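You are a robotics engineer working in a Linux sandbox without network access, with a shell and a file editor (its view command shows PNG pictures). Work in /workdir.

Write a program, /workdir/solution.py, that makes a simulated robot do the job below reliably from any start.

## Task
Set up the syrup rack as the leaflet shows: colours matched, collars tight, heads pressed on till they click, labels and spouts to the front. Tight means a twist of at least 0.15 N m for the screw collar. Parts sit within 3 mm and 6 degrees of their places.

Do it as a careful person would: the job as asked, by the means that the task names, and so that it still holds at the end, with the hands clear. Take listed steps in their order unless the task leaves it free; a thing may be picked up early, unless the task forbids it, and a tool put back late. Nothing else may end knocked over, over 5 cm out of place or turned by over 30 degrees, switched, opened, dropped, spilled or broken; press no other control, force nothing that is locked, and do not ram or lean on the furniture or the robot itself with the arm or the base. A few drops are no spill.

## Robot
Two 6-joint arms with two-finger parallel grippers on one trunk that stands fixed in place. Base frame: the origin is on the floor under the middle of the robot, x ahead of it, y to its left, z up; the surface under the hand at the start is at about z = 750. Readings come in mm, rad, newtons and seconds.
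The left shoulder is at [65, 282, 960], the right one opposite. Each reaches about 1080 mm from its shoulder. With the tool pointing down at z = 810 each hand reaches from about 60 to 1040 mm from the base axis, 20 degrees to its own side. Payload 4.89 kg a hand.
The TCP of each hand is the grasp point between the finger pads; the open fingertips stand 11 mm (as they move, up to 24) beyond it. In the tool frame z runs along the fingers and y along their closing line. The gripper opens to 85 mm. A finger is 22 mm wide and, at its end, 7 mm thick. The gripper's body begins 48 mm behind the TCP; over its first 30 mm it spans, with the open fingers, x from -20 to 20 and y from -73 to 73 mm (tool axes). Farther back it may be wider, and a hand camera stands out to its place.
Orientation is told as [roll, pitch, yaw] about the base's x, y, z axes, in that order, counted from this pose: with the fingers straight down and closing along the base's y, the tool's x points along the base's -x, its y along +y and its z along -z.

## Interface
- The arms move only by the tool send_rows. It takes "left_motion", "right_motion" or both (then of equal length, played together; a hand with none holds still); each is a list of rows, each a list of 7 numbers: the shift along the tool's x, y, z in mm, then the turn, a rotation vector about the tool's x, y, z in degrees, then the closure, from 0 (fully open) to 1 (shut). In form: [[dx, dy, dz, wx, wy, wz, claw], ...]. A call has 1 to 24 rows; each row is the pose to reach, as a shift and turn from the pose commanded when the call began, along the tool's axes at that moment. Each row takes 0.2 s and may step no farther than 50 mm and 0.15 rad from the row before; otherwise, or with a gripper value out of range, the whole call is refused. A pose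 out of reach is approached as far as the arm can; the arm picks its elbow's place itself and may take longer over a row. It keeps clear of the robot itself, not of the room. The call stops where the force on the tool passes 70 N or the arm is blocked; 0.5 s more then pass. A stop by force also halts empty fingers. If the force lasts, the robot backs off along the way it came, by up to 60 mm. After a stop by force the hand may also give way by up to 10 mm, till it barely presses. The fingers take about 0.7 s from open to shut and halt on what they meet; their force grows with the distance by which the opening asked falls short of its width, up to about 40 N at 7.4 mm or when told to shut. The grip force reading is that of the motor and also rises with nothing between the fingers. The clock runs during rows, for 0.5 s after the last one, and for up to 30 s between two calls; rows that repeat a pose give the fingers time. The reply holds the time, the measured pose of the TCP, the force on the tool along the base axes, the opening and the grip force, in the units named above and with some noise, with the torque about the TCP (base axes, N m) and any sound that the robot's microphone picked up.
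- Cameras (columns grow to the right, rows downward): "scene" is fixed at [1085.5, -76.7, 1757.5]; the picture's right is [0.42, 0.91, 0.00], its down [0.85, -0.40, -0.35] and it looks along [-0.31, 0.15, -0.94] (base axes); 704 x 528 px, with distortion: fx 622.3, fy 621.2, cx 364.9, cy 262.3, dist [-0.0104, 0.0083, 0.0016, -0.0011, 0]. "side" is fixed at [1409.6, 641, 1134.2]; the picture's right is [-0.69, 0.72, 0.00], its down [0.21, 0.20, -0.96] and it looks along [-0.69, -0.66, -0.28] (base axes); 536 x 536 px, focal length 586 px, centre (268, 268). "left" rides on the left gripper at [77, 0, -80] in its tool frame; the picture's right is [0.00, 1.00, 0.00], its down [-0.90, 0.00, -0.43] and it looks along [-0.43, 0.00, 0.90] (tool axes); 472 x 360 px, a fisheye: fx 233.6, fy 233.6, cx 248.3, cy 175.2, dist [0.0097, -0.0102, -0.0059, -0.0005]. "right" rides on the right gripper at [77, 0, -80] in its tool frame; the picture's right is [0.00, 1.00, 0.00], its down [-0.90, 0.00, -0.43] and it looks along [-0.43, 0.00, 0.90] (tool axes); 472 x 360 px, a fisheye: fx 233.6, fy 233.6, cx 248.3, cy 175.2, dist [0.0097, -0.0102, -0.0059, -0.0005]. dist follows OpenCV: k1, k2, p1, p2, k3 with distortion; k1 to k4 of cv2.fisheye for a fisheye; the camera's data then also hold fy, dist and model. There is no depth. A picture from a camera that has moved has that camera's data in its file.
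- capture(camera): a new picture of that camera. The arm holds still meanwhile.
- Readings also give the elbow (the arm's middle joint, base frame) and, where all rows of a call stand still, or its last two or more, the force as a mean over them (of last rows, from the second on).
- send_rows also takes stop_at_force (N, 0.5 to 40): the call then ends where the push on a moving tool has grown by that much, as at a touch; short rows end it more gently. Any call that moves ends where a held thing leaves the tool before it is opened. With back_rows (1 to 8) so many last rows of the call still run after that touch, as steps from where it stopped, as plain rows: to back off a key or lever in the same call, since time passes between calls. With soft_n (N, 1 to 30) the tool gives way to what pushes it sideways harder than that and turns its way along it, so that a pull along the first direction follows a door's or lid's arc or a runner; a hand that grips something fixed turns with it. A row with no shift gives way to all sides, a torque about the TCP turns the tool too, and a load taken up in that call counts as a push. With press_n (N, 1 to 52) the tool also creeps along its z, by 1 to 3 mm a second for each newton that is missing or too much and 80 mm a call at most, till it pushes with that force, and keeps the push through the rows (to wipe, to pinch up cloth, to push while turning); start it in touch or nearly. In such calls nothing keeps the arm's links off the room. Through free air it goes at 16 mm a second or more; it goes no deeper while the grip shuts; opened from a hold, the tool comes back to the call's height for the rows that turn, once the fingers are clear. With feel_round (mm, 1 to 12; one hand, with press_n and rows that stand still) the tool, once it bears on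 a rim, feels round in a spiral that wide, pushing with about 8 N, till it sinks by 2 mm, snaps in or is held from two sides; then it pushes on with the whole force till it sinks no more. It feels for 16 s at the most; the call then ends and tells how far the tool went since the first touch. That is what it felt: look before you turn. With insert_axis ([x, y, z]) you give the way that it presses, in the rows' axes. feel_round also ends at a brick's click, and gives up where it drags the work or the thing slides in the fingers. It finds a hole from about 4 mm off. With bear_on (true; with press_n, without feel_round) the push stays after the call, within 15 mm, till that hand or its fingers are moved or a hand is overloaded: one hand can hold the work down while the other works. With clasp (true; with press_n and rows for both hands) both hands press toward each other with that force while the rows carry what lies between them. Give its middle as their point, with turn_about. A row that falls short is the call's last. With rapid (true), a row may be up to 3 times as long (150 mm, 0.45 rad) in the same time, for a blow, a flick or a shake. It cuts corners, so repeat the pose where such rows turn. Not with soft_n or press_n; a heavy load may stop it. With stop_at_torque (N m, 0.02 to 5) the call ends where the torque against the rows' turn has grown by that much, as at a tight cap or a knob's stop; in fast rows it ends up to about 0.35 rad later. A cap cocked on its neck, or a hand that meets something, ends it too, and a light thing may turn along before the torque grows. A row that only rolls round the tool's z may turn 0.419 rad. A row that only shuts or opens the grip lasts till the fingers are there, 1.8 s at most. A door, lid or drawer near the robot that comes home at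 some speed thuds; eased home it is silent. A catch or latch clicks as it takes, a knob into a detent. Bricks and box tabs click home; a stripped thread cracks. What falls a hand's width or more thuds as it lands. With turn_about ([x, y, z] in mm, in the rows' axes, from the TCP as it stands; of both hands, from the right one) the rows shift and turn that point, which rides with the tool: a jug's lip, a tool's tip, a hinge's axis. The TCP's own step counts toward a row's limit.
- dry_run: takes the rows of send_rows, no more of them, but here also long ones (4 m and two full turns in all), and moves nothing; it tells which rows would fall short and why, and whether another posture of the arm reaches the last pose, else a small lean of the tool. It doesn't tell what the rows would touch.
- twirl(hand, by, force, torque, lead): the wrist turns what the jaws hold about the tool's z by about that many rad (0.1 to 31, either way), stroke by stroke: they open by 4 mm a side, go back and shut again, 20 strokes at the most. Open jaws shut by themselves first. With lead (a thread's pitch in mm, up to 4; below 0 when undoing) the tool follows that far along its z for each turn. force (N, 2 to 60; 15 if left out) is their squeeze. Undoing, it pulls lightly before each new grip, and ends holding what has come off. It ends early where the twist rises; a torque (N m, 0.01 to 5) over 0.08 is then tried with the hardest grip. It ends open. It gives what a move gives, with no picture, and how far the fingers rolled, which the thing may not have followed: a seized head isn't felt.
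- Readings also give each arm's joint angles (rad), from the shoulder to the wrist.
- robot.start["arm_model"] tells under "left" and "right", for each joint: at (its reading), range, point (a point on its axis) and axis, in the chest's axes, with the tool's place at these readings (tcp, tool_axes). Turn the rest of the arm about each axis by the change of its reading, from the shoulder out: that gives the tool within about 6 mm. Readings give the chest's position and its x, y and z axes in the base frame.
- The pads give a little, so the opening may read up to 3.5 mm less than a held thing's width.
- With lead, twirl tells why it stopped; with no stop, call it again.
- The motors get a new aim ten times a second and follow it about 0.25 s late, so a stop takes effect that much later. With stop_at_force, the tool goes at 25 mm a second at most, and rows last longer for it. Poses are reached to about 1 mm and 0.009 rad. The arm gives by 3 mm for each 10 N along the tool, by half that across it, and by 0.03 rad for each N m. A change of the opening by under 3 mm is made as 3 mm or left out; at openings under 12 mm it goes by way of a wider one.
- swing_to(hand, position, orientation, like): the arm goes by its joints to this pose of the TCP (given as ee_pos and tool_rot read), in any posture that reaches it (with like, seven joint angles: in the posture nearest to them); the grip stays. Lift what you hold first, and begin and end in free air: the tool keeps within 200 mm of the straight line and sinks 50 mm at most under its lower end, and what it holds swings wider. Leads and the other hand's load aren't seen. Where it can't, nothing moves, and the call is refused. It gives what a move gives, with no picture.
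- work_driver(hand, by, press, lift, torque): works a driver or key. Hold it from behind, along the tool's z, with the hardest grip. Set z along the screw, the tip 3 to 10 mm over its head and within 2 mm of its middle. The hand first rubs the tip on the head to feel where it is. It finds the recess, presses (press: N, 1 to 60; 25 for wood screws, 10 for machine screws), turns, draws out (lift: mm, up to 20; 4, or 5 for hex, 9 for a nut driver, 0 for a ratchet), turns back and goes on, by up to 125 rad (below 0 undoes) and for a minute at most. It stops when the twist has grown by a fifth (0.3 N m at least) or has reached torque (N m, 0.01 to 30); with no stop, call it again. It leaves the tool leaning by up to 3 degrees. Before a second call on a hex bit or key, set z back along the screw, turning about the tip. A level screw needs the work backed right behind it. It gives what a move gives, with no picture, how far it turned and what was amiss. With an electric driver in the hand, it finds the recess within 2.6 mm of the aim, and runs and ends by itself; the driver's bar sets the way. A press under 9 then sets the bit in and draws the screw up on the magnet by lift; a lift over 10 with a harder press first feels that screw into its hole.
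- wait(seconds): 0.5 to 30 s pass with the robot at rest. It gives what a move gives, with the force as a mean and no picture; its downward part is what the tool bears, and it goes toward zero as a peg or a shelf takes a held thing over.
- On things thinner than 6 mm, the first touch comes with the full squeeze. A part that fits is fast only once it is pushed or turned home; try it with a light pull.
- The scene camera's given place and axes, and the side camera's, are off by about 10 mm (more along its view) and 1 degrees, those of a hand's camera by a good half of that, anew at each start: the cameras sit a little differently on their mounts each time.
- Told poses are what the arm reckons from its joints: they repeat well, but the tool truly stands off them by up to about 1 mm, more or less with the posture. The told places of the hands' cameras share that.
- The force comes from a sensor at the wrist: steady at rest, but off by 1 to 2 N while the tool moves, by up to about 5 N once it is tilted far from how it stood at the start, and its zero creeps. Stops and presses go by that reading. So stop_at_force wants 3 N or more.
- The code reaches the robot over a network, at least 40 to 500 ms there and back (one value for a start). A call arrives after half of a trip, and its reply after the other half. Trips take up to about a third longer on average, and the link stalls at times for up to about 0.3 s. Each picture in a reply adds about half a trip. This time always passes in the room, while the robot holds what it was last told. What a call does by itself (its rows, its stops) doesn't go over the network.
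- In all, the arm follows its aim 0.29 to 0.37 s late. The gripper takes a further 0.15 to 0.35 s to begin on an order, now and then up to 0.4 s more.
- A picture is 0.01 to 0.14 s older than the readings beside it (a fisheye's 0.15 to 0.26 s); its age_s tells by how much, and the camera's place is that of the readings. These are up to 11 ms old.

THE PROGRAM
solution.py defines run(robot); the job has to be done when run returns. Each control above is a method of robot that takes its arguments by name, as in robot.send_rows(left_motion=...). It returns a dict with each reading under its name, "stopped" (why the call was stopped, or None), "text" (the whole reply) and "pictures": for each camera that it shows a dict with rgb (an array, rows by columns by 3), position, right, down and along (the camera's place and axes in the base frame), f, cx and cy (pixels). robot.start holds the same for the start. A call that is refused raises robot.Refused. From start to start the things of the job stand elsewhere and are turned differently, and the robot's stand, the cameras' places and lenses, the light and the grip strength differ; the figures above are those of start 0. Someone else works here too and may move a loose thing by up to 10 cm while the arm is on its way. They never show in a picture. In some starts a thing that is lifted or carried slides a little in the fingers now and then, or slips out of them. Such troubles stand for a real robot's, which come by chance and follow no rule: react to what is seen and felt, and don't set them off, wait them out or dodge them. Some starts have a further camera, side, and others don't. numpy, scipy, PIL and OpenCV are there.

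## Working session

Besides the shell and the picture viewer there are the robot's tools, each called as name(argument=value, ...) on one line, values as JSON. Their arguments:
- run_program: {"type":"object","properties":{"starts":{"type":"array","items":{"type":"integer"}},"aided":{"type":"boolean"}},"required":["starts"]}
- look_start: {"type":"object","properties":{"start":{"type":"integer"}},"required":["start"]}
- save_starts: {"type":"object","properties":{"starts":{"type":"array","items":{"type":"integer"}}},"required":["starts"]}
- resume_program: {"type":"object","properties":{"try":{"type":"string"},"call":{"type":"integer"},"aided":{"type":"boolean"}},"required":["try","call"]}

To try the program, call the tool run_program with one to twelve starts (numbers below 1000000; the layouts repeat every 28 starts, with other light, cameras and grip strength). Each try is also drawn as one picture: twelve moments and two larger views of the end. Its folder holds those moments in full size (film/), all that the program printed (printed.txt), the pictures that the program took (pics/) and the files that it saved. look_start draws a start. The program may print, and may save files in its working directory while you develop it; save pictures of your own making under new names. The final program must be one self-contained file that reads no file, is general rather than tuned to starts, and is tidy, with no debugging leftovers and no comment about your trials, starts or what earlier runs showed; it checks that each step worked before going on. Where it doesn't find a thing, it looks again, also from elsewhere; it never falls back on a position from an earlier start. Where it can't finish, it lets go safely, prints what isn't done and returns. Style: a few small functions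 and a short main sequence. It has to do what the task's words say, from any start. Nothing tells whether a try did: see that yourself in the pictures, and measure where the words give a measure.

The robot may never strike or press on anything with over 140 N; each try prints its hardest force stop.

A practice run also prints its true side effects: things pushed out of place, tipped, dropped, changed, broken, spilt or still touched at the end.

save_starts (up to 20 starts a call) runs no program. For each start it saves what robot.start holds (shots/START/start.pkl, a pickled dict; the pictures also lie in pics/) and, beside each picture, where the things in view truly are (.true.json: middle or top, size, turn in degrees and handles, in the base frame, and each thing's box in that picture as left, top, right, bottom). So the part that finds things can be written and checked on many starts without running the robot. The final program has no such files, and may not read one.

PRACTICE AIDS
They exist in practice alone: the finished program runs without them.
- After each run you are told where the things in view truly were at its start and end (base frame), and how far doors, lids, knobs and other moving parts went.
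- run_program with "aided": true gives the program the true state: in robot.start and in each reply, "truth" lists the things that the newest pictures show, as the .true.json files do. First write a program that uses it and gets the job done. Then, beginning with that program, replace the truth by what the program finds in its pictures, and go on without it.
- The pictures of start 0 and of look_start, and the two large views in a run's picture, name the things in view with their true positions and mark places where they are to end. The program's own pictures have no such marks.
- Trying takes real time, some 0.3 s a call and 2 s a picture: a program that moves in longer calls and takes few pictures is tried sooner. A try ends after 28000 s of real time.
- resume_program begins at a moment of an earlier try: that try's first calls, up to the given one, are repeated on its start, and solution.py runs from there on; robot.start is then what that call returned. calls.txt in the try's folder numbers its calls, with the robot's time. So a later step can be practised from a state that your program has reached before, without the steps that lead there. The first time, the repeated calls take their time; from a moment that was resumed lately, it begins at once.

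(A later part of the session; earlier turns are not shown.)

```bash
cd /workdir && cat src/35_body.py src/40_calibration.py src/45_finding.py src/50_scene.py
```

```text
# ---------------------------------------------------------------- the arms' joints and bulk

SIDES = {"right": np.array([1, 1, 1]), "left": np.array([1, -1, 1])}  # the left arm is the right one's mirror image
ARM_BASE = np.array([60, -420, 960])
UPPER_ARM, FOREARM, WRIST_ASIDE, WRIST, TOOL = 425, 392, 134, 100, 242
JOINT_RANGE = np.array([(-2.8, 2.8), (-1.5, 1.85), (0.16, 2.7), (-1.05, 4.6), (0.4, 2.75), (-2.95, 2.95)])


def outward_and_aside(heading):
    cos, sin = np.cos(heading), np.sin(heading)
    return cos * X + sin * Y, cos * Y - sin * X


def forward(side, joints):
    """The tool's pose, and a chain of points from the elbow to the wrist."""
    heading, shoulder, elbow, first, second, roll = np.moveaxis(joints[..., None], -2, 0)
    out, aside = outward_and_aside(heading)
    bend = ARM_BASE + UPPER_ARM * (np.sin(shoulder) * out + np.cos(shoulder) * Z)
    end = bend + FOREARM * (np.sin(shoulder + elbow) * out + np.cos(shoulder + elbow) * Z)
    link = np.cos(shoulder + elbow - first) * out - np.sin(shoulder + elbow - first) * Z
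    wrist = end + WRIST_ASIDE * aside + WRIST * link
    z = np.cos(second) * aside + np.sin(second) * np.cross(aside, link)
    x = -np.cos(roll) * link - np.sin(roll) * np.cross(z, link)
    x, z, place = (vector * SIDES[side] for vector in (x, z, wrist + TOOL * z))
    pose = np.tile(np.eye(4), (*joints.shape[:-1], 1, 1))
    pose[..., :3, :] = np.stack([x, np.cross(z, x), z, place], -1)
    chain = [bend + share * (end - bend) for share in np.linspace(0, 1, 7)]
    chain += [end + WRIST_ASIDE / 2 * aside, end + WRIST_ASIDE * aside, wrist]
    return pose, np.stack(chain, -2) * SIDES[side]


def backward(side, pose):
    """The joint angles for a pose of the tool, elbow up; nan where it is out of reach."""
    x, _, z, place = np.moveaxis(pose[..., :3, :] * SIDES[side][:, None], -1, 0)
    wrist = place - TOOL * z - ARM_BASE
    with np.errstate(invalid="ignore"):
        heading = np.arctan2(wrist[..., 1], wrist[..., 0]) - np.arcsin(WRIST_ASIDE / length(wrist[..., :2]))
        out, aside = outward_and_aside(heading[..., None])
        link = unit(np.cross(z, aside))
        end = wrist - WRIST * link - WRIST_ASIDE * aside
        elbow = np.arccos((dot(end, end) - UPPER_ARM ** 2 - FOREARM ** 2) / (2 * UPPER_ARM * FOREARM))
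    shoulder = (np.arctan2(dot(end, out), end[..., 2])
                - np.arctan2(FOREARM * np.sin(elbow), UPPER_ARM + FOREARM * np.cos(elbow)))
    first = shoulder + elbow - np.arctan2(-link[..., 2], dot(link, out))
    roll = np.arctan2(dot(np.cross(x, link), z), -dot(link, x))
    return np.stack([heading, shoulder, elbow, first, np.arccos(np.clip(dot(z, aside), -1, 1)), roll], -1)


def joint_room(joints):
    """How far (rad) the nearest joint is from the end of its range; negative where the pose can't be had."""
    return np.nan_to_num(np.minimum(joints - JOINT_RANGE[:, 0], JOINT_RANGE[:, 1] - joints).min(-1), nan=-1)


def finger_balls(opening):
    """Balls (x, y, z, radius in the tool's frame) that fill the fingers and their links."""
    half = opening / 2
    tip = np.sqrt(57.5 ** 2 - (half - 5.7) ** 2) - 33
    balls = [(x, half + 4, tip - back, 4) for x in (-7, 0, 7) for back in (4, 11, 18, 25, 32)]
    for x in (-6, 6):
        balls += [(x, half + 9, tip - 43, 9), (x, half + 21, tip - 51, 10), (x, half / 2 + 40, tip / 2 - 62, 13),
                  (x * 1.5, half / 2 + 11, tip / 2 - 58, 11), (x, 55 + half / 8, -64 - half / 2, 15)]
    return np.concatenate([balls, np.array(balls) * [1, -1, 1, 1]])


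PALM_BALLS = np.array([(0, y, -68, 20) for y in (-24, 0, 24)] + [(0, 0, z, 44) for z in (-115, -145, -175, -205)])
CAMERA_BALLS = np.array([(77, -14, -90, 26), (77, 14, -90, 26), (50, 0, -112, 26)])


def body_balls(side, joints, opening, extra=CAMERA_BALLS):
    """Middles and radii of balls that fill the arm from the elbow on."""
    pose, chain = forward(side, joints)
    hand = np.concatenate([finger_balls(opening), PALM_BALLS, extra])
    return np.concatenate([apply(pose, hand[:, :3]), chain], -2), np.r_[hand[:, 3], np.full(chain.shape[-2], 62)]


def tool_pose(side, reply):
    pose = shift(*reply[side + "_ee_pos"])
    pose[:3, :3] = Rotation.from_euler("xyz", reply[side + "_tool_rot"]).as_matrix()
    return pose @ DOWN


def robot_balls(reply):
    both = [body_balls(side, backward(side, tool_pose(side, reply)), reply[side + "_gripper_width"]) for side in SIDES]
    return [np.concatenate(column) for column in zip(*both)]

# ---------------------------------------------------------------- calibration on the grain of the table top

CELL = 1.5
MAP_X, MAP_Y = np.arange(380, 1040, CELL), np.arange(-750, 750, CELL)
MAP = grid(MAP_X, MAP_Y, [TABLE]).reshape(len(MAP_X), len(MAP_Y), 3)


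def grain_map(view):
    """The view's fine pattern laid out on the table's plane, and where that is bare wood seen from near by."""
    pixels = view.project(MAP)
    grain = np.log(view.sample(view.rgb[..., 1].astype(np.float32), pixels) + 10)
    grain = cv2.GaussianBlur(grain, (0, 0), 1.2) - cv2.GaussianBlur(grain, (0, 0), 5)
    grain /= np.sqrt(cv2.GaussianBlur(grain * grain, (0, 0), 5) + 1e-4)
    good = view.shows(pixels) & (view.pixel_size(MAP) < 2.65) & (view.sample(view.tint("wood"), pixels) > 0.1)
    return grain, cv2.erode(good.astype(np.uint8), np.ones((33, 33))) > 0


def match_patch(first, second, u, v, reach, size=14):
    """How far a patch of one map lies off in the other, and the weight matrix of that; None if unsure."""
    wide = size + reach
    scores = cv2.matchTemplate(second[u - wide:u + wide + 1, v - wide:v + wide + 1],
                               first[u - size:u + size + 1, v - size:v + size + 1], cv2.TM_CCOEFF_NORMED)
    m, n = np.unravel_index(scores.argmax(), scores.shape)
    if scores[m, n] < 0.7 or min(m, n) == 0 or max(m, n) == 2 * reach:
        return None
    w = scores[m - 1:m + 2, n - 1:n + 2]
    slope, mixed = np.array([w[2, 1] - w[0, 1], w[1, 2] - w[1, 0]]) / 2, (w[0, 2] + w[2, 0] - w[2, 2] - w[0, 0]) / 4
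    bend = np.array([[2 * w[1, 1] - w[2, 1] - w[0, 1], mixed], [mixed, 2 * w[1, 1] - w[1, 2] - w[1, 0]]])
    if np.linalg.eigvalsh(bend)[0] < 0.015:
        return None
    return CELL * (np.array([m, n]) - reach + np.linalg.solve(bend, slope)), np.linalg.cholesky(bend / 0.1).T


def grain_matches(views, reach):
    """Pairs of views with the rays (in their cameras' axes) that meet the same spot of wood."""
    maps, found = [grain_map(view) for view in views], []
    spots = grid(range(40, len(MAP_X) - 40, 16), range(40, len(MAP_Y) - 40, 16)).astype(int)
    for pair in itertools.combinations(range(len(views)), 2):
        (first, good), (second, also) = maps[pair[0]], maps[pair[1]]
        for u, v in spots[(good & also)[tuple(spots.T)]]:
            match = match_patch(first, second, u, v, reach)
            if match:
                ends = MAP[u, v], MAP[u, v] + [*match[0], 0]
                found.append((pair, [(end - views[k].eye) @ views[k].pose[:3, :3] for k, end in zip(pair, ends)], match[1]))
    return [np.array(column) for column in zip(*found)]


def calibrate(views):
    """How a hand's camera sits off its told place: the error that makes its views agree on the table's grain."""
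    told = np.array([view.told for view in views])
    spread = np.r_[[8] * 3, [0.012] * 3, 0.5, [0.2] * 3 * len(views)]  # the camera, the table's height, each view

    def misfit(x):
        poses = told @ nudge(x[:6])
        eyes, ways = (poses[:, :3, 3] + x[7:].reshape(-1, 3))[pairs], (poses[pairs, :3, :3] @ rays[..., None])[..., 0]
        spots = eyes + ways * ((TABLE + x[6] - eyes[..., 2]) / ways[..., 2])[..., None]
        return (weights @ (spots[:, 0] - spots[:, 1])[:, :2, None]).ravel()

    x = np.zeros(len(spread))
    for reach, scales in ((24, (8, 4, 4, 1.5, 1.5, 1.5, 0.5, 0.5)), (8, (1.5, 1, 0.5)), (3, (0.4, 0.4, 0.4))):
        pairs, rays, weights = grain_matches(views, reach)
        for scale in scales:
            off = misfit(x)
            slopes = np.array([misfit(x + step) - off for step in np.diag(spread * 1e-3)]).T * 1e3
            trust = np.repeat((1 + (length(off.reshape(-1, 2)) / scale) ** 2) ** -2, 2) / (2 * scale) ** 2
            x -= spread * np.linalg.solve(slopes.T @ (slopes * trust[:, None]) + np.eye(len(x)),
                                          slopes.T @ (trust * off) + x / spread)
        for view in views:
            view.correct(x[:6])
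    return x[:6]

# ---------------------------------------------------------------- finding things by their outlines

FREE = np.array([20, 20, 20, 0.4, 0.4, 0.4])  # how far a fit may shift (mm) and turn (rad) a thing, by base axis
STANDING = np.array([20, 20, 0.02, 1e-4, 1e-4, 0.4])


def hidden(points, view, things):
    return np.any([np.zeros(len(points), bool)] + [thing.hides(points, view.eye) for thing in things], 0)


def showing(thing, points, views):
    """The views that have any of these places in sight, and near enough to show the thing's shape."""
    return [view for view in views
            if (view.shows(view.project(points)) & (view.pixel_size(points) < thing.shape.girth / 6)).any()]


def own_colour(thing, view, pixels, piece):
    own = view.sample(view.tint(thing.colour), pixels)
    pale = thing.shape.pale[piece]
    if pale.any():
        own[pale] = view.sample(view.tint("pale"), pixels[pale])
    return own


def rate(thing, poses, views, others, slack=0.0, every=1):
    """For each pose, from 0 to 1: how much of the thing's outline the views show, to within the slack (mm)."""
    total, weight = np.zeros(len(poses)), np.full(len(poses), 0.3 * thing.shape.size)
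    for view in showing(thing, apply(poses[::50], thing.shape.edges[::7, 0]).reshape(-1, 3), views):
        which, piece, points, outward, spans = thing.shape.outline(poses, view.eye, every)
        if len(poses) == 1:
            clear = ~hidden(points, view, [thing.at(poses[0])] + others)
        else:
            clear = ~hidden(poses[:, :3, 3], view, others)[which]
        size = view.pixel_size(points)
        step = outward * np.maximum(slack, 1.5 * size)[:, None]
        inner, outer = view.project(points - step), view.project(points + step)
        counts = every * spans / np.maximum(size, 1) ** 2 * (clear & view.shows(inner) & view.shows(outer))
        middle, along = (inner + outer) / 2, (inner - outer)[:, ::-1] * [0.5, -0.5]
        across = view.change(inner, outer, thing.colour if thing.kind == "head" else None)
        plain = across / (1 + across + 2 * view.change(middle + along, middle - along))
        total += np.bincount(which, counts * own_colour(thing, view, inner, piece) * plain, len(poses))
        weight += np.bincount(which, counts, len(poses))
    return total / weight


def find_edges(thing, view, others, reach):
    """For the pieces of the outline: place, outward way, how far out (mm) the picture has an edge, and weight."""
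    _, piece, points, outward, spans = thing.shape.outline(thing.pose[None], view.eye)
    pixels, size = view.project(points), view.pixel_size(points)
    keep = view.shows(pixels) & ~hidden(points, view, others)
    piece, points, outward, spans, pixels, size = (a[keep] for a in (piece, points, outward, spans, pixels, size))
    reach = np.hypot(reach / size, 1.0)[:, None]
    steps = np.arange(-(np.ceil(4 * reach.max(initial=1)) + 5), np.ceil(4 * reach.max(initial=1)) + 6) / 2
    lines = pixels[:, None] + steps[:, None] * (view.project(points + outward * size[:, None]) - pixels)[:, None]
    colours, own = view.sample(view.smooth, lines), own_colour(thing, view, lines, piece)
    change = colours[:, 5:-3] - colours[:, 3:-5]
    sharp = length(change - 0.5 * change.mean(-1, keepdims=True))
    contrast = sharp / (20 + colours[:, 4:-4].mean(-1))
    peaks = (sharp >= np.roll(sharp, 1, 1)) & (sharp > np.roll(sharp, -1, 1))
    peaks[:, [0, -1]] = False
    merit = peaks * contrast / (contrast + 0.08) * (0.15 + own[:, :-8]) * (1 - 0.4 * own[:, 8:])
    best, rows = np.clip((merit * np.exp(-(steps[4:-4] / reach) ** 2 / 2)).argmax(1), 1, len(steps) - 10), np.arange(len(points))
    before, at, after = (sharp[rows, best + k] for k in (-1, 0, 1))
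    offsets = steps[4:-4][best] + np.clip((after - before) / (4 * np.maximum(2 * at - before - after, 1e-6)), -0.25, 0.25)
    return points, outward, offsets * size, size, merit[rows, best] * spans / size


def fit(thing, pose, views, others, freedom, reach=4.0, axes=np.eye(3), riders=()):
    """The pose near the given one at which the outline, with that of its riders, lies best on the pictures' edges."""
    views = showing(thing, apply(pose, thing.shape.edges[::7, 0]), views)
    moved, centre, both, motion = np.zeros(6), shift(*pose[:3, 3]), np.kron(np.eye(2), axes), np.eye(4)
    for share in (1, 1, 0.7, 0.5, 0.3, 0.2, 0.1, 0.1) if views else ():
        group = [member.at(motion @ member.pose) for member in (thing.at(pose), *riders)]
        points, outward, offsets, size, weights = map(np.concatenate, zip(*[
            find_edges(member, view, group + others, reach * share) for view in views for member in group]))
        slopes = np.c_[outward, np.cross(points - group[0].place, outward)] @ both * freedom
        doubt, step = np.hypot(0.6 * size, reach * share / 2), np.zeros(6)
        for _ in range(4):
            trust = 0.2 * weights / (doubt ** 2 + (offsets - slopes @ step) ** 2)
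            step = np.linalg.solve(slopes.T @ (slopes * trust[:, None]) + np.eye(6),
                                   slopes.T @ (trust * offsets) - moved / freedom)
        moved += step * freedom
        motion = centre @ nudge(both @ moved) @ inv(centre)
    return motion @ pose


def stands_out(thing, points, views, others):
    """In what share of the views that see them these points have the thing's colour, and other colours around."""
    total, count = np.zeros(len(points)), np.full(len(points), 0.3)
    ring = np.array([turn(Z, angle)[:2, 0] for angle in circle(60)])
    for view in views:
        pixels = view.project(points)
        seen = np.flatnonzero(view.shows(pixels))
        seen = seen[~hidden(points[seen], view, others)]
        around = pixels[seen, None] + ring * (thing.shape.girth / view.pixel_size(points[seen]))[:, None, None]
        change = view.change(pixels[seen, None], around, thing.colour if thing.kind == "head" else None)
        total[seen] += view.sample(view.tint(thing.colour), pixels[seen]) * (change / (3 + change)).mean(1)
        count[seen] += 1
    return total / count


def has_room(thing, pose, others):
    points = apply(pose, thing.shape.edges[:, 0])
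    inside = np.any([points[:, 2] < TABLE - 6] + [other.gap(points) < -1 for other in others], 0)
    return inside.mean() < 0.1 and all(other.gap(pose[None, :3, 3])[0] > 0.3 * thing.shape.girth for other in others)


def spread_out(poses, scores, apart, count):
    """Indices of the best poses, no two of them alike."""
    chosen = []
    for k in np.argsort(-scores)[:600]:
        if len(chosen) < count and all(length(poses[k, :3, 3] - poses[j, :3, 3]) > apart
                                       or length(poses[k, :3, 2] - poses[j, :3, 2]) > 0.6 for j in chosen):
            chosen.append(k)
    return chosen


def search(thing, rests, spots, views, others, step, freedom):
    """The best pose and its rating, out of each way of resting at each spot (x, y, height of the support)."""
    cores = apply(rests, thing.shape.cores).reshape(-1, 3)
    rests = np.repeat(rests, len(thing.shape.cores), 0)
    heights, level = np.unique(np.round(cores[:, 2] / step) * step, return_inverse=True)
    shares = np.array([stands_out(thing, spots + height * Z, views, others) for height in heights])[level]
    rest, spot = np.unravel_index(np.argsort(-shares, axis=None)[:8000], shares.shape)
    keep = shares[rest, spot] >= 0.4 * shares.max()
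    poses = rests[rest[keep]]
    poses[:, :3, 3] += spots[spot[keep]] - cores[rest[keep]] * (X + Y)
    scores = np.concatenate([rate(thing, some, views, others, 0.7 * step, 3)
                             for some in np.array_split(poses, len(poses) // 2000 + 1)])
    fits = [fit(thing, poses[k], views, others, freedom, step) for k in spread_out(poses, scores, 1.5 * step, 5)]
    ratings = [rate(thing, pose[None], views, others)[0] * has_room(thing, pose, others) for pose in fits]
    return fits[np.argmax(ratings)], max(ratings)


def resting(shape, turns):
    """Those turns, each lifted so that the shape just touches the level zero."""
    return np.array([shift(z=-apply(pose, shape.edges[:, 0])[:, 2].min()) @ pose for pose in turns])


def label_sign(view, pose, others):
    """How surely (1) or surely not (-1) the front face of a flask at this pose bears lines of print on paper."""
    points = apply(pose, grid(np.arange(-12, 13, 6), [-25.2], np.arange(-19, 24, 6)))
    pixels = view.project(points)
    ripple = np.abs(np.diff(view.sample(view.hues, pixels)[:, 2].reshape(5, -1).mean(0), 2)).mean()
    paper = view.sample(view.tint("pale"), pixels).mean()
    return np.clip(min(ripple / 0.022, paper / 0.3) - 1, -1, 1) * face_on(view, pose, points, others)


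def plates_sign(view, pose, others):
    """How surely (1) or surely not (-1) the front of a rack at this pose bears the coloured name plates."""
    points = [apply(pose, grid(POCKETS[colour] + np.arange(-20, 21, 10), [-43], [-5, 5])) for colour in ("orange", "green")]
    orange, green = (view.sample(view.hues, view.project(some))[:, 0].mean() for some in points)
    return np.clip((orange - green) / 0.2 - 1, -1, 1) * face_on(view, pose, np.concatenate(points), others)


def face_on(view, pose, points, others):
    """From 0 to 1: how well the view shows these points of a front face."""
    if not view.shows(view.project(points)).all() or hidden(points, view, others).mean() > 0.15:
        return 0.0
    facing = -dot(unit(view.eye - points.mean(0)), pose[:3, 1])
    return np.clip((facing - 0.15) / view.pixel_size(points).mean() * 7 - 0.3, 0, 1)

# ---------------------------------------------------------------- what stands where

REGION = (420, 1020), (-640, 640)
STAND_HOLES = grid([-85], [-72, 0, 72], [4])  # in the board's frame: where the tips of the pumps hang
SEEN = 0.33  # the rating from which a thing counts as seen
GROUND = grid(*[np.arange(*span, 5) for span in REGION], [TABLE]).reshape(np.ptp(REGION[0]) // 5, -1, 3)


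def turns(headings, tilts=(0,), rolls=(0,)):
    return [turn(Z, a) @ turn(Y, b) @ turn(Z, c) for a, b, c in itertools.product(headings, tilts, rolls)]


STANDS = {"leaflet": turns(range(-30, 31, 6)), "board": turns(range(-30, 31, 6)), "rack": turns(range(0, 180, 8)),
          "flask": turns(range(0, 90, 15)), "pump": turns([0]), "collar": turns([0]), "head": turns(circle(15))}
TIPPED = {"flask": turns(circle(15), (90, 72), (0, 45)) + turns(circle(20), (15, 35, 55), (0, 45))}
STEPS = {"leaflet": 20, "board": 14, "rack": 10, "flask": 10, "pump": 3, "collar": 4, "head": 3.5}


def upright(thing):
    return tilt_of(thing.pose) < 3


class Scene:
    def __init__(self):
        self.leaflet, self.board, self.rack = Thing("leaflet", "pale"), Thing("board", "pale"), Thing("rack", "dark")
        self.flasks, self.pumps, self.heads = ({colour: Thing(kind, colour) for colour in COLOURS[::-1]}
                                               for kind in ("flask", "pump", "head"))
        self.collars = {colour: Thing("collar", "dark") for colour in COLOURS[::-1]}
        self.things = [self.leaflet, self.board, self.rack]
        for group in (self.flasks, self.pumps, self.collars, self.heads):
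            self.things += group.values()
        self.room = None

    def besides(self, *these):
        return [thing for thing in self.things if thing.pose is not None and thing not in these]

    def stack(self, colour):
        """What has been put together in that colour's pocket, from the flask up."""
        return [group[colour] for group in (self.flasks, self.pumps, self.collars, self.heads) if group[colour].home]

    def find(self, thing, views):
        """Searches the views for the thing; its pose is None if they don't show it."""
        others, step = self.besides(thing), STEPS[thing.kind]
        spots = grid(*[np.arange(*span, step) for span in REGION], [TABLE])
        if thing.kind == "pump":
            spots = apply(self.board.pose, STAND_HOLES)
        if thing.kind in ("collar", "head"):
            spots = apply(self.board.pose, grid(np.arange(-60, 120, step), np.arange(-110, 110, step), [0]))
        freedom = FREE if thing.kind == "flask" else STANDING
        pose, thing.rating = max((search(thing, resting(thing.shape, ways[thing.kind]), spots, views, others, step, freedom)
                                  for ways in (STANDS, TIPPED) if thing.kind in ways), key=lambda found: found[1])
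        thing.pose = pose if thing.rating > SEEN else None
        if thing.kind == "flask" and thing.pose is not None and tilt_of(pose) < 4:
            support = min((TABLE, TABLE + 6), key=lambda height: abs(pose[2, 3] - 69 - height))
            thing.pose = fit(thing, shift(*pose[:2, 3], support + 69) @ turn(Z, heading_of(pose)), views, others, STANDING)
        if thing.kind in ("flask", "rack") and thing.pose is not None:
            self.find_front(thing, views)

    def find_front(self, thing, views):
        """Turns the pose of a flask or the rack so that its front is the side with the label or the name plates."""
        sign, poses = (label_sign, turns(circle(90))) if thing.kind == "flask" else (plates_sign, turns(circle(180)))
        votes = [sum(sign(view, thing.pose @ pose, self.besides(thing)) for view in views) for pose in poses]
        thing.pose = thing.pose @ poses[np.argmax(votes)]
        thing.faces_known = max(votes) - sorted(votes)[-2] > 0.6 and max(votes) > -0.3

    def map_room(self, views):
        """For each spot of the table, how far it is to anything but bare wood and the things that are known."""
        spots = GROUND.reshape(-1, 3)
        wood, count = np.zeros(len(spots)), np.zeros(len(spots))
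        for view in views:
            pixels = view.project(spots)
            seen = view.shows(pixels) & (view.pixel_size(spots) < 3) & ~hidden(spots + 2 * Z, view, self.besides())
            wood, count = wood + seen * view.sample(view.tint("wood"), pixels), count + seen
        under = np.any([thing.gap(spots + 10 * Z) < 8 for thing in (self.rack, *self.flasks.values())
                        if thing.pose is not None and thing.place[2] < TABLE + 60], 0)
        bare = ((wood > 0.3 * count) | under).reshape(GROUND.shape[:2]).astype(np.uint8)
        bare = cv2.morphologyEx(bare, cv2.MORPH_CLOSE, np.ones((3, 3)))
        self.room = 5 * cv2.distanceTransform(np.pad(bare, 1), cv2.DIST_L2, 5)[1:-1, 1:-1]

    def room_at(self, points):
        cells = np.clip(np.round((points - GROUND[0, 0])[..., :2] / 5).astype(int), 0, np.array(self.room.shape) - 1)
        return self.room[cells[..., 0], cells[..., 1]]
```

```bash
cd /workdir && cat src/60_hand.py src/70_looking.py src/80_handling.py src/90_job.py
```

```text
# ---------------------------------------------------------------- moving a hand

OPEN = 85.0
OVERHEAD = TABLE + 185  # a hand and its load stay above this while they travel


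class Trouble(Exception):
    """A step did not go as planned; it may go better after another look."""


def between(start, end, step):
    """Poses along the straight way, no more than step mm and a small turn apart."""
    way = np.r_[end[:3, 3] - start[:3, 3], six_of(end @ inv(start))[3:]]
    count = int(max(length(way[:3]) / step, length(way[3:]) / (0.003 * step))) + 1
    poses = [nudge(way * k / count) @ shift(*-start[:3, 3]) @ start for k in range(1, count + 1)]
    return [shift(*start[:3, 3]) @ pose for pose in poses]


class Hand:
    def __init__(self, robot, side, scene):
        self.robot, self.side, self.scene, self.reply = robot, side, scene, robot.start
        self.opening, self.camera_error = OPEN, np.zeros(6)
        self.load = self.hold = None  # the thing in the fingers, and its pose in the tool's frame

    @property
    def pose(self):
        return tool_pose(self.side, self.reply)

    @property
    def width(self):
        return self.reply[self.side + "_gripper_width"]

    def send(self, poses, **options):
        """Goes through these poses and comes to rest; tells whether something stopped it."""
        poses, start = [*poses, *[poses[-1]] * 3], self.pose
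        for first in range(0, len(poses), 20):
            rows = [[*six_of(inv(start) @ pose) * np.repeat([1, 180 / np.pi], 3), 1 - self.opening / OPEN]
                    for pose in poses[first:first + 20]]
            self.reply = self.robot.send_rows(**{self.side + "_motion": np.array(rows).tolist()}, **options)
            start = poses[min(first + 20, len(poses)) - 1]
            self.mind_load()
            if self.reply["stopped"]:
                return True
        return False

    def mind_load(self):
        if self.load:
            self.load.pose = self.pose @ self.hold
            if self.width < 3:
                lost, self.load = self.load, None
                lost.rating = 0
                raise Trouble(f"the {lost} slipped out of the fingers")

    def glide(self, pose, step=25):
        if self.send(between(self.pose, pose, step)):
            raise Trouble(f"the {self.side} hand was stopped on its way")

    def settle_at(self, pose):
        self.glide(pose, 15)
        if length(self.pose[:3, 3] - pose[:3, 3]) > 0.3:
            self.glide(pose)

    def feel(self, pose, force, step=5):
        """Goes there slowly, unless it touches something; tells whether it did."""
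        return self.send(between(self.pose, pose, max(step, length(pose[:3, 3] - self.pose[:3, 3]) / 16)), stop_at_force=force)

    def spread(self, opening):
        self.opening = opening
        self.send([self.pose])

    def let_go(self, opening):
        self.load = None
        self.spread(opening)

    def look(self):
        picture = self.robot.capture(camera=self.side)["pictures"][self.side]
        return View(picture, robot_balls(self.reply), self.camera_error)

    def balls(self, joints, opening):
        carried = np.zeros((0, 4))
        if self.load:
            carried = np.c_[apply(self.hold, self.load.shape.balls[:, :3]), self.load.shape.balls[:, 3]]
        return body_balls(self.side, joints, opening, np.r_[CAMERA_BALLS, carried])

    def clearance(self, joints, opening, things, floor=TABLE):
        """For each posture, the least gap between the arm with its load and these things or the floor."""
        middles, radii = self.balls(joints, opening)
        return (np.min([middles[..., 2] - floor] + [thing.gap(middles) for thing in things], 0) - radii).min(-1)

    def raised(self, joints):
        """That posture, raised at the shoulder by ever more, from where the hand is overhead on."""
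        postures = joints - np.outer(np.arange(0, 0.9, 0.03), [0, 1, 0, 1, 0, 0])
        first = np.argmax(self.clearance(postures, self.width, [], OVERHEAD) > 0)
        return postures[first::3][:5]

    def route(self, pose):
        """Postures that lead there over the things on the table."""
        start, end = backward(self.side, self.pose), backward(self.side, pose)
        if joint_room(end) < -0.05:
            raise Trouble(f"the {self.side} hand can't reach where it has to go")
        things, opening = self.scene.besides(self.load), self.width if self.load else self.opening
        wanted = min(20, self.clearance(np.array([start, end]), opening, things).min() - 2)
        for up, down in sorted(itertools.product(self.raised(start), self.raised(end)), key=lambda two: -two[0][1] - two[1][1]):
            way = np.concatenate([np.linspace(a, b, 2 + int(np.abs(a - b).max() / 0.02))
                                  for a, b in ((start, up), (up, down), (down, end))])
            if self.clearance(way[::2], opening, things).min() > wanted:
                return way
        raise Trouble(f"the {self.side} hand has no clear way")

    def travel(self, pose):
        way = self.route(pose)
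        poses = forward(self.side, way)[0]
        turned = Rotation.from_matrix(np.swapaxes(poses[:-1, :3, :3], 1, 2) @ poses[1:, :3, :3]).magnitude()
        rows = np.r_[0, np.cumsum(np.maximum(length(np.diff(poses[:, :3, 3], axis=0)) / 38, turned / 0.12) + 1e-9)]
        paces = np.minimum(1, 0.35 * np.arange(1, int(rows[-1]) + 5))
        paces = np.cumsum(np.minimum(paces, paces[::-1]))
        postures = np.array([np.interp(paces * rows[-1] / paces[-1], rows, joint) for joint in way.T]).T
        if self.send(list(forward(self.side, postures)[0])):
            raise Trouble(f"the {self.side} hand was stopped on its way")

# ---------------------------------------------------------------- looking

# For the right hand, mirrored for the left: the spot in view, and the heading, lean and length of the line of sight.
SURVEY = [((700, -300), 0, 25, 440), ((740, -280), 80, 30, 470), ((720, -260), 150, 10, 430),
          ((660, -260), 0, 0, 430), ((720, -300), -80, 30, 470), ((760, -20), 20, 18, 425)]
PARKED = np.array([420, -520, 1130])


def viewpoint(target, heading, lean, distance):
    """The pose of the tool whose camera has the target a little above the middle of its picture."""
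    return shift(*target) @ turn(Z, heading) @ turn(Y, -lean) @ shift(z=distance) @ turn(Y, 15) @ DOWN @ shift(-77, 0, 80)


def survey(hand):
    views, mirror = [], SIDES[hand.side]
    for spot, heading, lean, distance in SURVEY:
        hand.travel(viewpoint(np.r_[spot, TABLE] * mirror, heading * mirror[1], lean, distance))
        views.append(hand.look())
    return views


def look_around(hand, target, count=3, distance=290):
    """Pictures of the target from sides as different as the arm can reach."""
    poses = np.array([viewpoint(target, *way, distance) for way in grid(circle(20), (15, 25, 38))])
    joints, things = backward(hand.side, poses), hand.scene.besides(hand.load)
    usable = joint_room(joints) > 0.05
    usable[usable] = hand.clearance(joints[usable], OPEN, things, TABLE + 110) > 25
    poses = poses[usable]
    eyes = apply(poses, np.array([[77, 0, -80]]))[:, 0]
    chosen, views = [int(length(eyes - hand.pose[:3, 3]).argmin())] if len(poses) else [], []
    while 0 < len(chosen) < count:
        chosen.append(int(length(eyes[:, None] - eyes[chosen]).min(1).argmax()))
    for k in sorted(set(chosen), key=lambda k: joints[usable][k, 5]):
        hand.travel(poses[k])
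        views.append(hand.look())
    return views


class Cell:
    """The robot's two hands and what they know of the table."""

    def __init__(self, robot):
        self.scene = Scene()
        self.hands = [Hand(robot, side, self.scene) for side in SIDES]

    def use(self, hand):
        """Gets the other hand out of the way."""
        for other in self.hands:
            if other is not hand:
                park(other)
        return hand

    def nearest(self, place):
        return self.use(min(self.hands, key=lambda hand: length(ARM_BASE * SIDES[hand.side] - place)))

    def get_to_know(self):
        views = []
        for hand in self.hands:
            hand.glide(shift(z=60) @ hand.pose)
        for hand in self.hands:
            own = survey(self.use(hand))
            hand.camera_error = calibrate(own)
            views += own
        for thing in self.scene.things:
            if thing is self.scene.pumps["green"]:
                views += look_around(self.use(self.hands[1]), apply(self.scene.board.pose, np.array([[45, 0, 0]]))[0])
            self.scene.find(thing, views)
        self.scene.map_room(views)

    def look_for(self, thing):
        """Finds the thing anew: where it was last, then over the whole table."""
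        views = []
        if thing.pose is not None:
            target = np.r_[thing.place[:2], TABLE + 40]
            views = look_around(self.nearest(target), target, 4, 340)
            self.scene.find(thing, views)
        for hand in self.hands:
            if thing.pose is None:
                views += survey(self.use(hand))
                self.scene.find(thing, views)
        if thing.pose is None:
            raise Trouble(f"the {thing} is nowhere to be seen")

    def know(self, thing):
        """Makes sure that the thing's pose is known, and which side is its front."""
        if thing.pose is None or thing.rating < SEEN:
            self.look_for(thing)
        if not thing.faces_known and upright(thing):
            self.scene.find_front(thing, look_around(self.nearest(thing.place), thing.place, 4, 260))


def park(hand):
    pose = shift(*PARKED * SIDES[hand.side]) @ DOWN
    if length(hand.pose[:3, 3] - pose[:3, 3]) > 20:
        hand.travel(pose)


def confirm(hand, view, thing, riders=()):
    """Refits the thing, with what rides on it, to a new picture; it is in trouble if that doesn't show it there."""
    others = hand.scene.besides(thing, *riders)
    freedom = STANDING if upright(thing) else np.array([3, 3, 1, 0.02, 0.02, 0.05])
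    motion = fit(thing, thing.pose, [view], others, freedom, riders=riders) @ inv(thing.pose)
    riders = [rider for rider in riders if rider is not thing]
    rating = rate(thing, (motion @ thing.pose)[None], [view], others + [rider.at(motion @ rider.pose) for rider in riders])[0]
    if rating < 0.6 * thing.rating:
        thing.rating = 0
        raise Trouble(f"the {thing} is not where it was")
    for member in (thing, *riders):
        member.pose = motion @ member.pose


def check_hold(hand, view):
    """Measures how the load sits in the fingers."""
    load = hand.load
    freedom = np.array([2, 1, 0.1, 0.003, 0.05, 0.2 if load.kind == "head" else 0.003])
    load.pose = fit(load, hand.pose @ hand.hold, [view], [], freedom, 2.5, hand.pose[:3, :3])
    hand.hold = inv(hand.pose) @ load.pose

# ---------------------------------------------------------------- taking and placing

STANDOFF = 75
# By kind: the width between the pads, the opening to come with, and the straight lift that frees it.
HANDLING = {"flask": (50, 68, 45), "pump": (16, 40, 135), "collar": (35, 54, 35), "head": (25, 46, 35), "rack": (20, 42, 20)}
UP = shift(z=1)


def grips(rolls, leans, points, backs):
    """Poses of the tool in a thing's frame that come at a point of it, and a cost for leaning and hanging back."""
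    ways = list(itertools.product(rolls, leans, points, backs))
    poses = [shift(*point) @ turn(Z, roll) @ turn(Y, lean) @ DOWN @ shift(z=-back) for roll, lean, point, back in ways]
    return np.array(poses), np.array([abs(lean) / 10 + (back - backs[0]) / 8 for _, lean, _, back in ways])


GRIPS = {
    "flask": grips((90, 270, 0, 180), range(-90, 91, 15), (32 * Z, 8 * Z), (0, 9)),
    "pump": grips(circle(15), range(-30, 31, 10), (-3 * Z,), (22,)),
    "collar": grips(circle(15), range(-20, 21, 10), (0 * Z,), (17,)),
    "head": grips((90, 270), range(-20, 21, 10), (3 * Z,), (19,)),
    "rack": grips((90, 270), range(-20, 21, 10), (-35 * X, 35 * X), (20,)),
}


def awkwardness(hand, poses, opening, lift, things, floor):
    """For each pose of the tool, a cost for how near it comes to things and to the arm's limits; inf if too near."""
    stations = np.stack([poses @ shift(z=-back) for back in (0, 18, 42, STANDOFF)]
                        + [shift(z=share * lift) @ poses for share in (0.4, 1)], 1)
    joints = backward(hand.side, stations)
    room, gap = joint_room(joints).min(1), np.full(len(poses), -1.0)
    room[np.abs(joints - joints[:, :1]).max((1, 2)) > 1] = -1
    if (room > 0).any():
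        gap[room > 0] = hand.clearance(joints[room > 0], opening, things, floor).min(1)
    return np.where(gap > 1, np.maximum(9 - gap, 0) ** 2 / 6 + np.maximum(0.3 - room, 0) * 15, np.inf)


def plan(cell, thing, goals, costs):
    """The best hand, grip and goal for bringing the thing to one of the goals; None if there is no way."""
    (poses, own_costs), (_, opening, lift), scene = GRIPS[thing.kind], HANDLING[thing.kind], cell.scene
    others, floor = scene.besides(thing), TABLE + (13 if thing.kind == "flask" else 0)
    best, least = None, np.inf
    for hand in cell.hands:
        at_start = own_costs + awkwardness(hand, thing.pose @ poses, opening, lift, others + [thing] * (thing.kind == "flask"), floor)
        usable = [k for k in np.argsort(at_start)[:40] if at_start[k] < least]
        for goal, cost in zip(goals, costs):
            if usable and cost + at_start.min() < least:
                total = cost + at_start[usable] + awkwardness(hand, goal @ poses[usable], opening, lift, others, floor)
                if total.min() < least:
                    best, least = (hand, poses[usable[total.argmin()]], goal), total.min()
    return best


def take(hand, thing, grip):
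    """Looks once more from close by, grips the thing and lifts it clear."""
    width, hand.opening, lift = HANDLING[thing.kind]
    hand.travel(thing.pose @ grip @ shift(z=-STANDOFF))
    planned = thing.pose
    confirm(hand, hand.look(), thing)
    if length(planned[:3, 3] - thing.place) > 6:
        raise Trouble(f"the {thing} has shifted")
    hand.glide(thing.pose @ grip @ shift(z=-STANDOFF + 15))
    touched = hand.feel(thing.pose @ grip, 6)
    if not touched:
        hand.settle_at(thing.pose @ grip)
        hand.spread(0)
    if touched or abs(hand.width - width) > 3.5:
        thing.rating = 0
        leave(hand, thing)
        raise Trouble(f"the fingers did not get the {thing}")
    hand.load, hand.hold = thing, inv(hand.pose) @ thing.pose
    hand.glide(shift(z=lift) @ hand.pose, 15)


def leave(hand, thing):
    hand.let_go(HANDLING[thing.kind][1])
    hand.glide(hand.pose @ shift(z=-STANDOFF), 15)


def lower(hand, goal, start, force, beyond=4):
    """Brings the load straight down from that height over its goal till it touches; tells how high it is then."""
    hand.settle_at(shift(z=start) @ goal @ inv(hand.hold))
    hand.feel(shift(z=-start - beyond) @ hand.pose, force, 3)
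    return hand.load.place[2] - goal[2, 3]

# ---------------------------------------------------------------- the steps of the leaflet

IN_POCKET = 59  # heights of a part's middle over that of the rack (flask) or of the flask (the others)
SEATS = {"pump": 79, "collar": 65, "head": 112}
TWIST = 0.28


def pocket(scene, colour):
    return scene.rack.pose @ shift(POCKETS[colour], 0, IN_POCKET)


def free_spots(scene, thing):
    """Poses in which the thing could stand on bare table, well away from all else, with a cost for the way there."""
    spots = GROUND[::5, ::5].reshape(-1, 3)
    gaps = np.min([other.gap(spots + height * Z) for other in scene.besides(thing) for height in (10, 120)], 0)
    costs = (np.maximum(130 - gaps, 0) / 15 + length(spots - scene.rack.place) / 200
             + np.maximum(length((spots - ARM_BASE)[:, :2]) - 740, 0) / 20)
    costs[(scene.room_at(spots) < 48) | (gaps < 55)] = np.inf
    best = [k for k in np.argsort(costs)[:40:5] if np.isfinite(costs[k])]
    rests = resting(thing.shape, turns(circle(30)))
    return [shift(*spots[k]) @ rest for k in best for rest in rests], np.repeat(costs[best], len(rests))


def stand_aside(cell, flask):
    """Stands the flask upright on a free spot."""
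    chosen = plan(cell, flask, *free_spots(cell.scene, flask))
    if chosen is None:
        raise Trouble(f"no grip on the {flask} is free")
    hand, grip, goal = chosen
    take(cell.use(hand), flask, grip)
    hand.travel(shift(z=45) @ goal @ inv(hand.hold))
    lower(hand, goal, 15, 4, 12)
    leave(hand, flask)
    flask.pose = goal
    cell.look_for(flask)


def reach_shortfall(cell, racks):
    """For each pose of the rack: by how much (mm) its farthest pocket lies beyond the easy reach of a hand."""
    pockets = apply(racks, grid(list(POCKETS.values()), [0], [0]))
    right, left = (length((pockets - ARM_BASE * mirror)[..., :2]).max(-1) for mirror in SIDES.values())
    return np.maximum(np.maximum(right - 875, left - 850), 0)


def rack_places(cell):
    """Poses for the rack, best first: within reach of both hands, on bare table and near to where it stands."""
    scene, rack = cell.scene, cell.scene.rack
    ways = grid(np.arange(-160, 161, 8), np.arange(-160, 161, 8), np.arange(-90, 91, 6))
    poses = np.array([shift(x, y) @ rack.pose @ turn(Z, angle) for x, y, angle in ways])
    costs = reach_shortfall(cell, poses) / 4 + length(ways[:, :2]) / 100 + np.abs(ways[:, 2]) / 90
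    outline = grid(np.linspace(-115, 115, 13), [-43, 0, 43], [0])
    room = scene.room_at(apply(poses, outline)).min(1)
    costs += np.maximum(20 - room, 0) / 10
    found = []
    for k in np.argsort(np.where(room >= 10, costs, np.inf))[:min(600, (room >= 10).sum())]:
        way = apply(np.array(between(rack.pose, poses[k], 30)), outline) + 12 * Z
        if min(other.gap(way[len(way) // 3:]).min() for other in scene.besides(rack)) > 8 and len(found) < 20:
            found.append(k)
    return poses[found], costs[found]


def set_up_rack(cell):
    scene, rack = cell.scene, cell.scene.rack
    cell.know(rack)
    if reach_shortfall(cell, rack.pose) < 10:
        return True
    chosen = plan(cell, rack, *rack_places(cell))
    if chosen is None or reach_shortfall(cell, chosen[2]) > reach_shortfall(cell, rack.pose) - 10:
        return True
    hand, grip, goal = chosen
    take(cell.use(hand), rack, grip)
    hand.glide(shift(z=20) @ goal @ inv(hand.hold), 15)
    lower(hand, goal, 8, 16)
    leave(hand, rack)
    rack.pose = goal
    confirm(hand, hand.look(), rack)


def right_flask(cell, colour):
    flask = cell.scene.flasks[colour]
    cell.know(flask)
    if upright(flask):
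        return True
    stand_aside(cell, flask)


def seat_flask(cell, colour):
    scene, flask = cell.scene, cell.scene.flasks[colour]
    cell.know(scene.rack)
    cell.know(flask)
    chosen = upright(flask) and plan(cell, flask, [pocket(scene, colour)], [0])
    if not chosen:
        return stand_aside(cell, flask)
    hand, grip, goal = chosen
    take(cell.use(hand), flask, grip)
    hand.travel(shift(z=110) @ goal @ inv(hand.hold))
    view = hand.look()
    check_hold(hand, view)
    confirm(hand, view, scene.rack, [part for c in COLOURS for part in scene.stack(c)])
    height = lower(hand, pocket(scene, colour), 36, 10)
    if height > 15:
        raise Trouble(f"the {flask} did not go into its pocket")
    leave(hand, flask)
    flask.pose = pocket(scene, colour)
    confirm(hand, hand.look(), flask)
    flask.home = True
    return True


def seat(scene, part, colour):
    """The part's pose on the flask of that colour, turned like the rack."""
    return shift(*scene.flasks[colour].place) @ turn(Z, heading_of(scene.rack.pose)) @ shift(z=SEATS[part.kind])


def bring(cell, part, colour, rise, spins):
    """Takes the part and holds it over its flask; gives the hand and the part's goal as measured from there."""
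    scene = cell.scene
    cell.know(part)
    chosen = plan(cell, part, [seat(scene, part, colour) @ spin for spin in spins], np.zeros(len(spins)))
    if chosen is None:
        raise Trouble(f"no hand can bring the {part} to its flask")
    hand, grip, goal = chosen
    spin = inv(seat(scene, part, colour)) @ goal
    take(cell.use(hand), part, grip)
    hand.travel(shift(z=rise) @ goal @ inv(hand.hold))
    view = hand.look()
    check_hold(hand, view)
    flask, *riders = scene.stack(colour)
    confirm(hand, view, flask, riders)
    return hand, seat(scene, part, colour) @ spin


def insert_pump(cell, colour):
    pump = cell.scene.pumps[colour]
    hand, goal = bring(cell, pump, colour, 135, turns(circle(30)))
    if lower(hand, goal, 124, 6) > 3:
        raise Trouble(f"the {pump} did not go into its flask")
    leave(hand, pump)
    pump.pose, pump.home = goal, True
    return True


def screw_collar(cell, colour):
    collar = cell.scene.collars[colour]
    hand, goal = bring(cell, collar, colour, 75, turns(circle(30)))
    height = lower(hand, goal, 56, 6)
    hand.let_go(HANDLING["collar"][1])
    collar.pose = goal
    poses = shift(z=5.5 + 17) @ goal @ np.array(turns(circle(15))) @ DOWN
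    hand.settle_at(poses[np.argmin(np.abs(backward(hand.side, poses)[:, 5] - backward(hand.side, hand.pose)[5]))])
    hand.reply = hand.robot.twirl(hand=hand.side, by=20, force=20, torque=TWIST, lead=3)
    leave(hand, collar)
    collar.home = True
    return True


def press_head(cell, colour):
    head = cell.scene.heads[colour]
    hand, goal = bring(cell, head, colour, 60, [np.eye(4)])
    height = lower(hand, goal, 18, 6)
    hand.feel(shift(z=-30) @ hand.pose, 40, 2)
    leave(hand, head)
    head.pose, head.home = goal, True
    return True


def persist(step, *arguments):
    for _ in range(4):
        try:
            if step(*arguments):
                return
        except Trouble as trouble:
            print(trouble)
            if any(hand.load for hand in arguments[0].hands):
                raise
    raise Trouble("gave up")


def run(robot):
    cell = Cell(robot)
    try:
        cell.get_to_know()
        for colour in COLOURS:
            persist(right_flask, cell, colour)
        persist(set_up_rack, cell)
        for step in (seat_flask, insert_pump, screw_collar, press_head):
            for colour in COLOURS:
                persist(step, cell, colour)
        cell.use(None)
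    except Trouble as trouble:
        print("Not done:", trouble)
```

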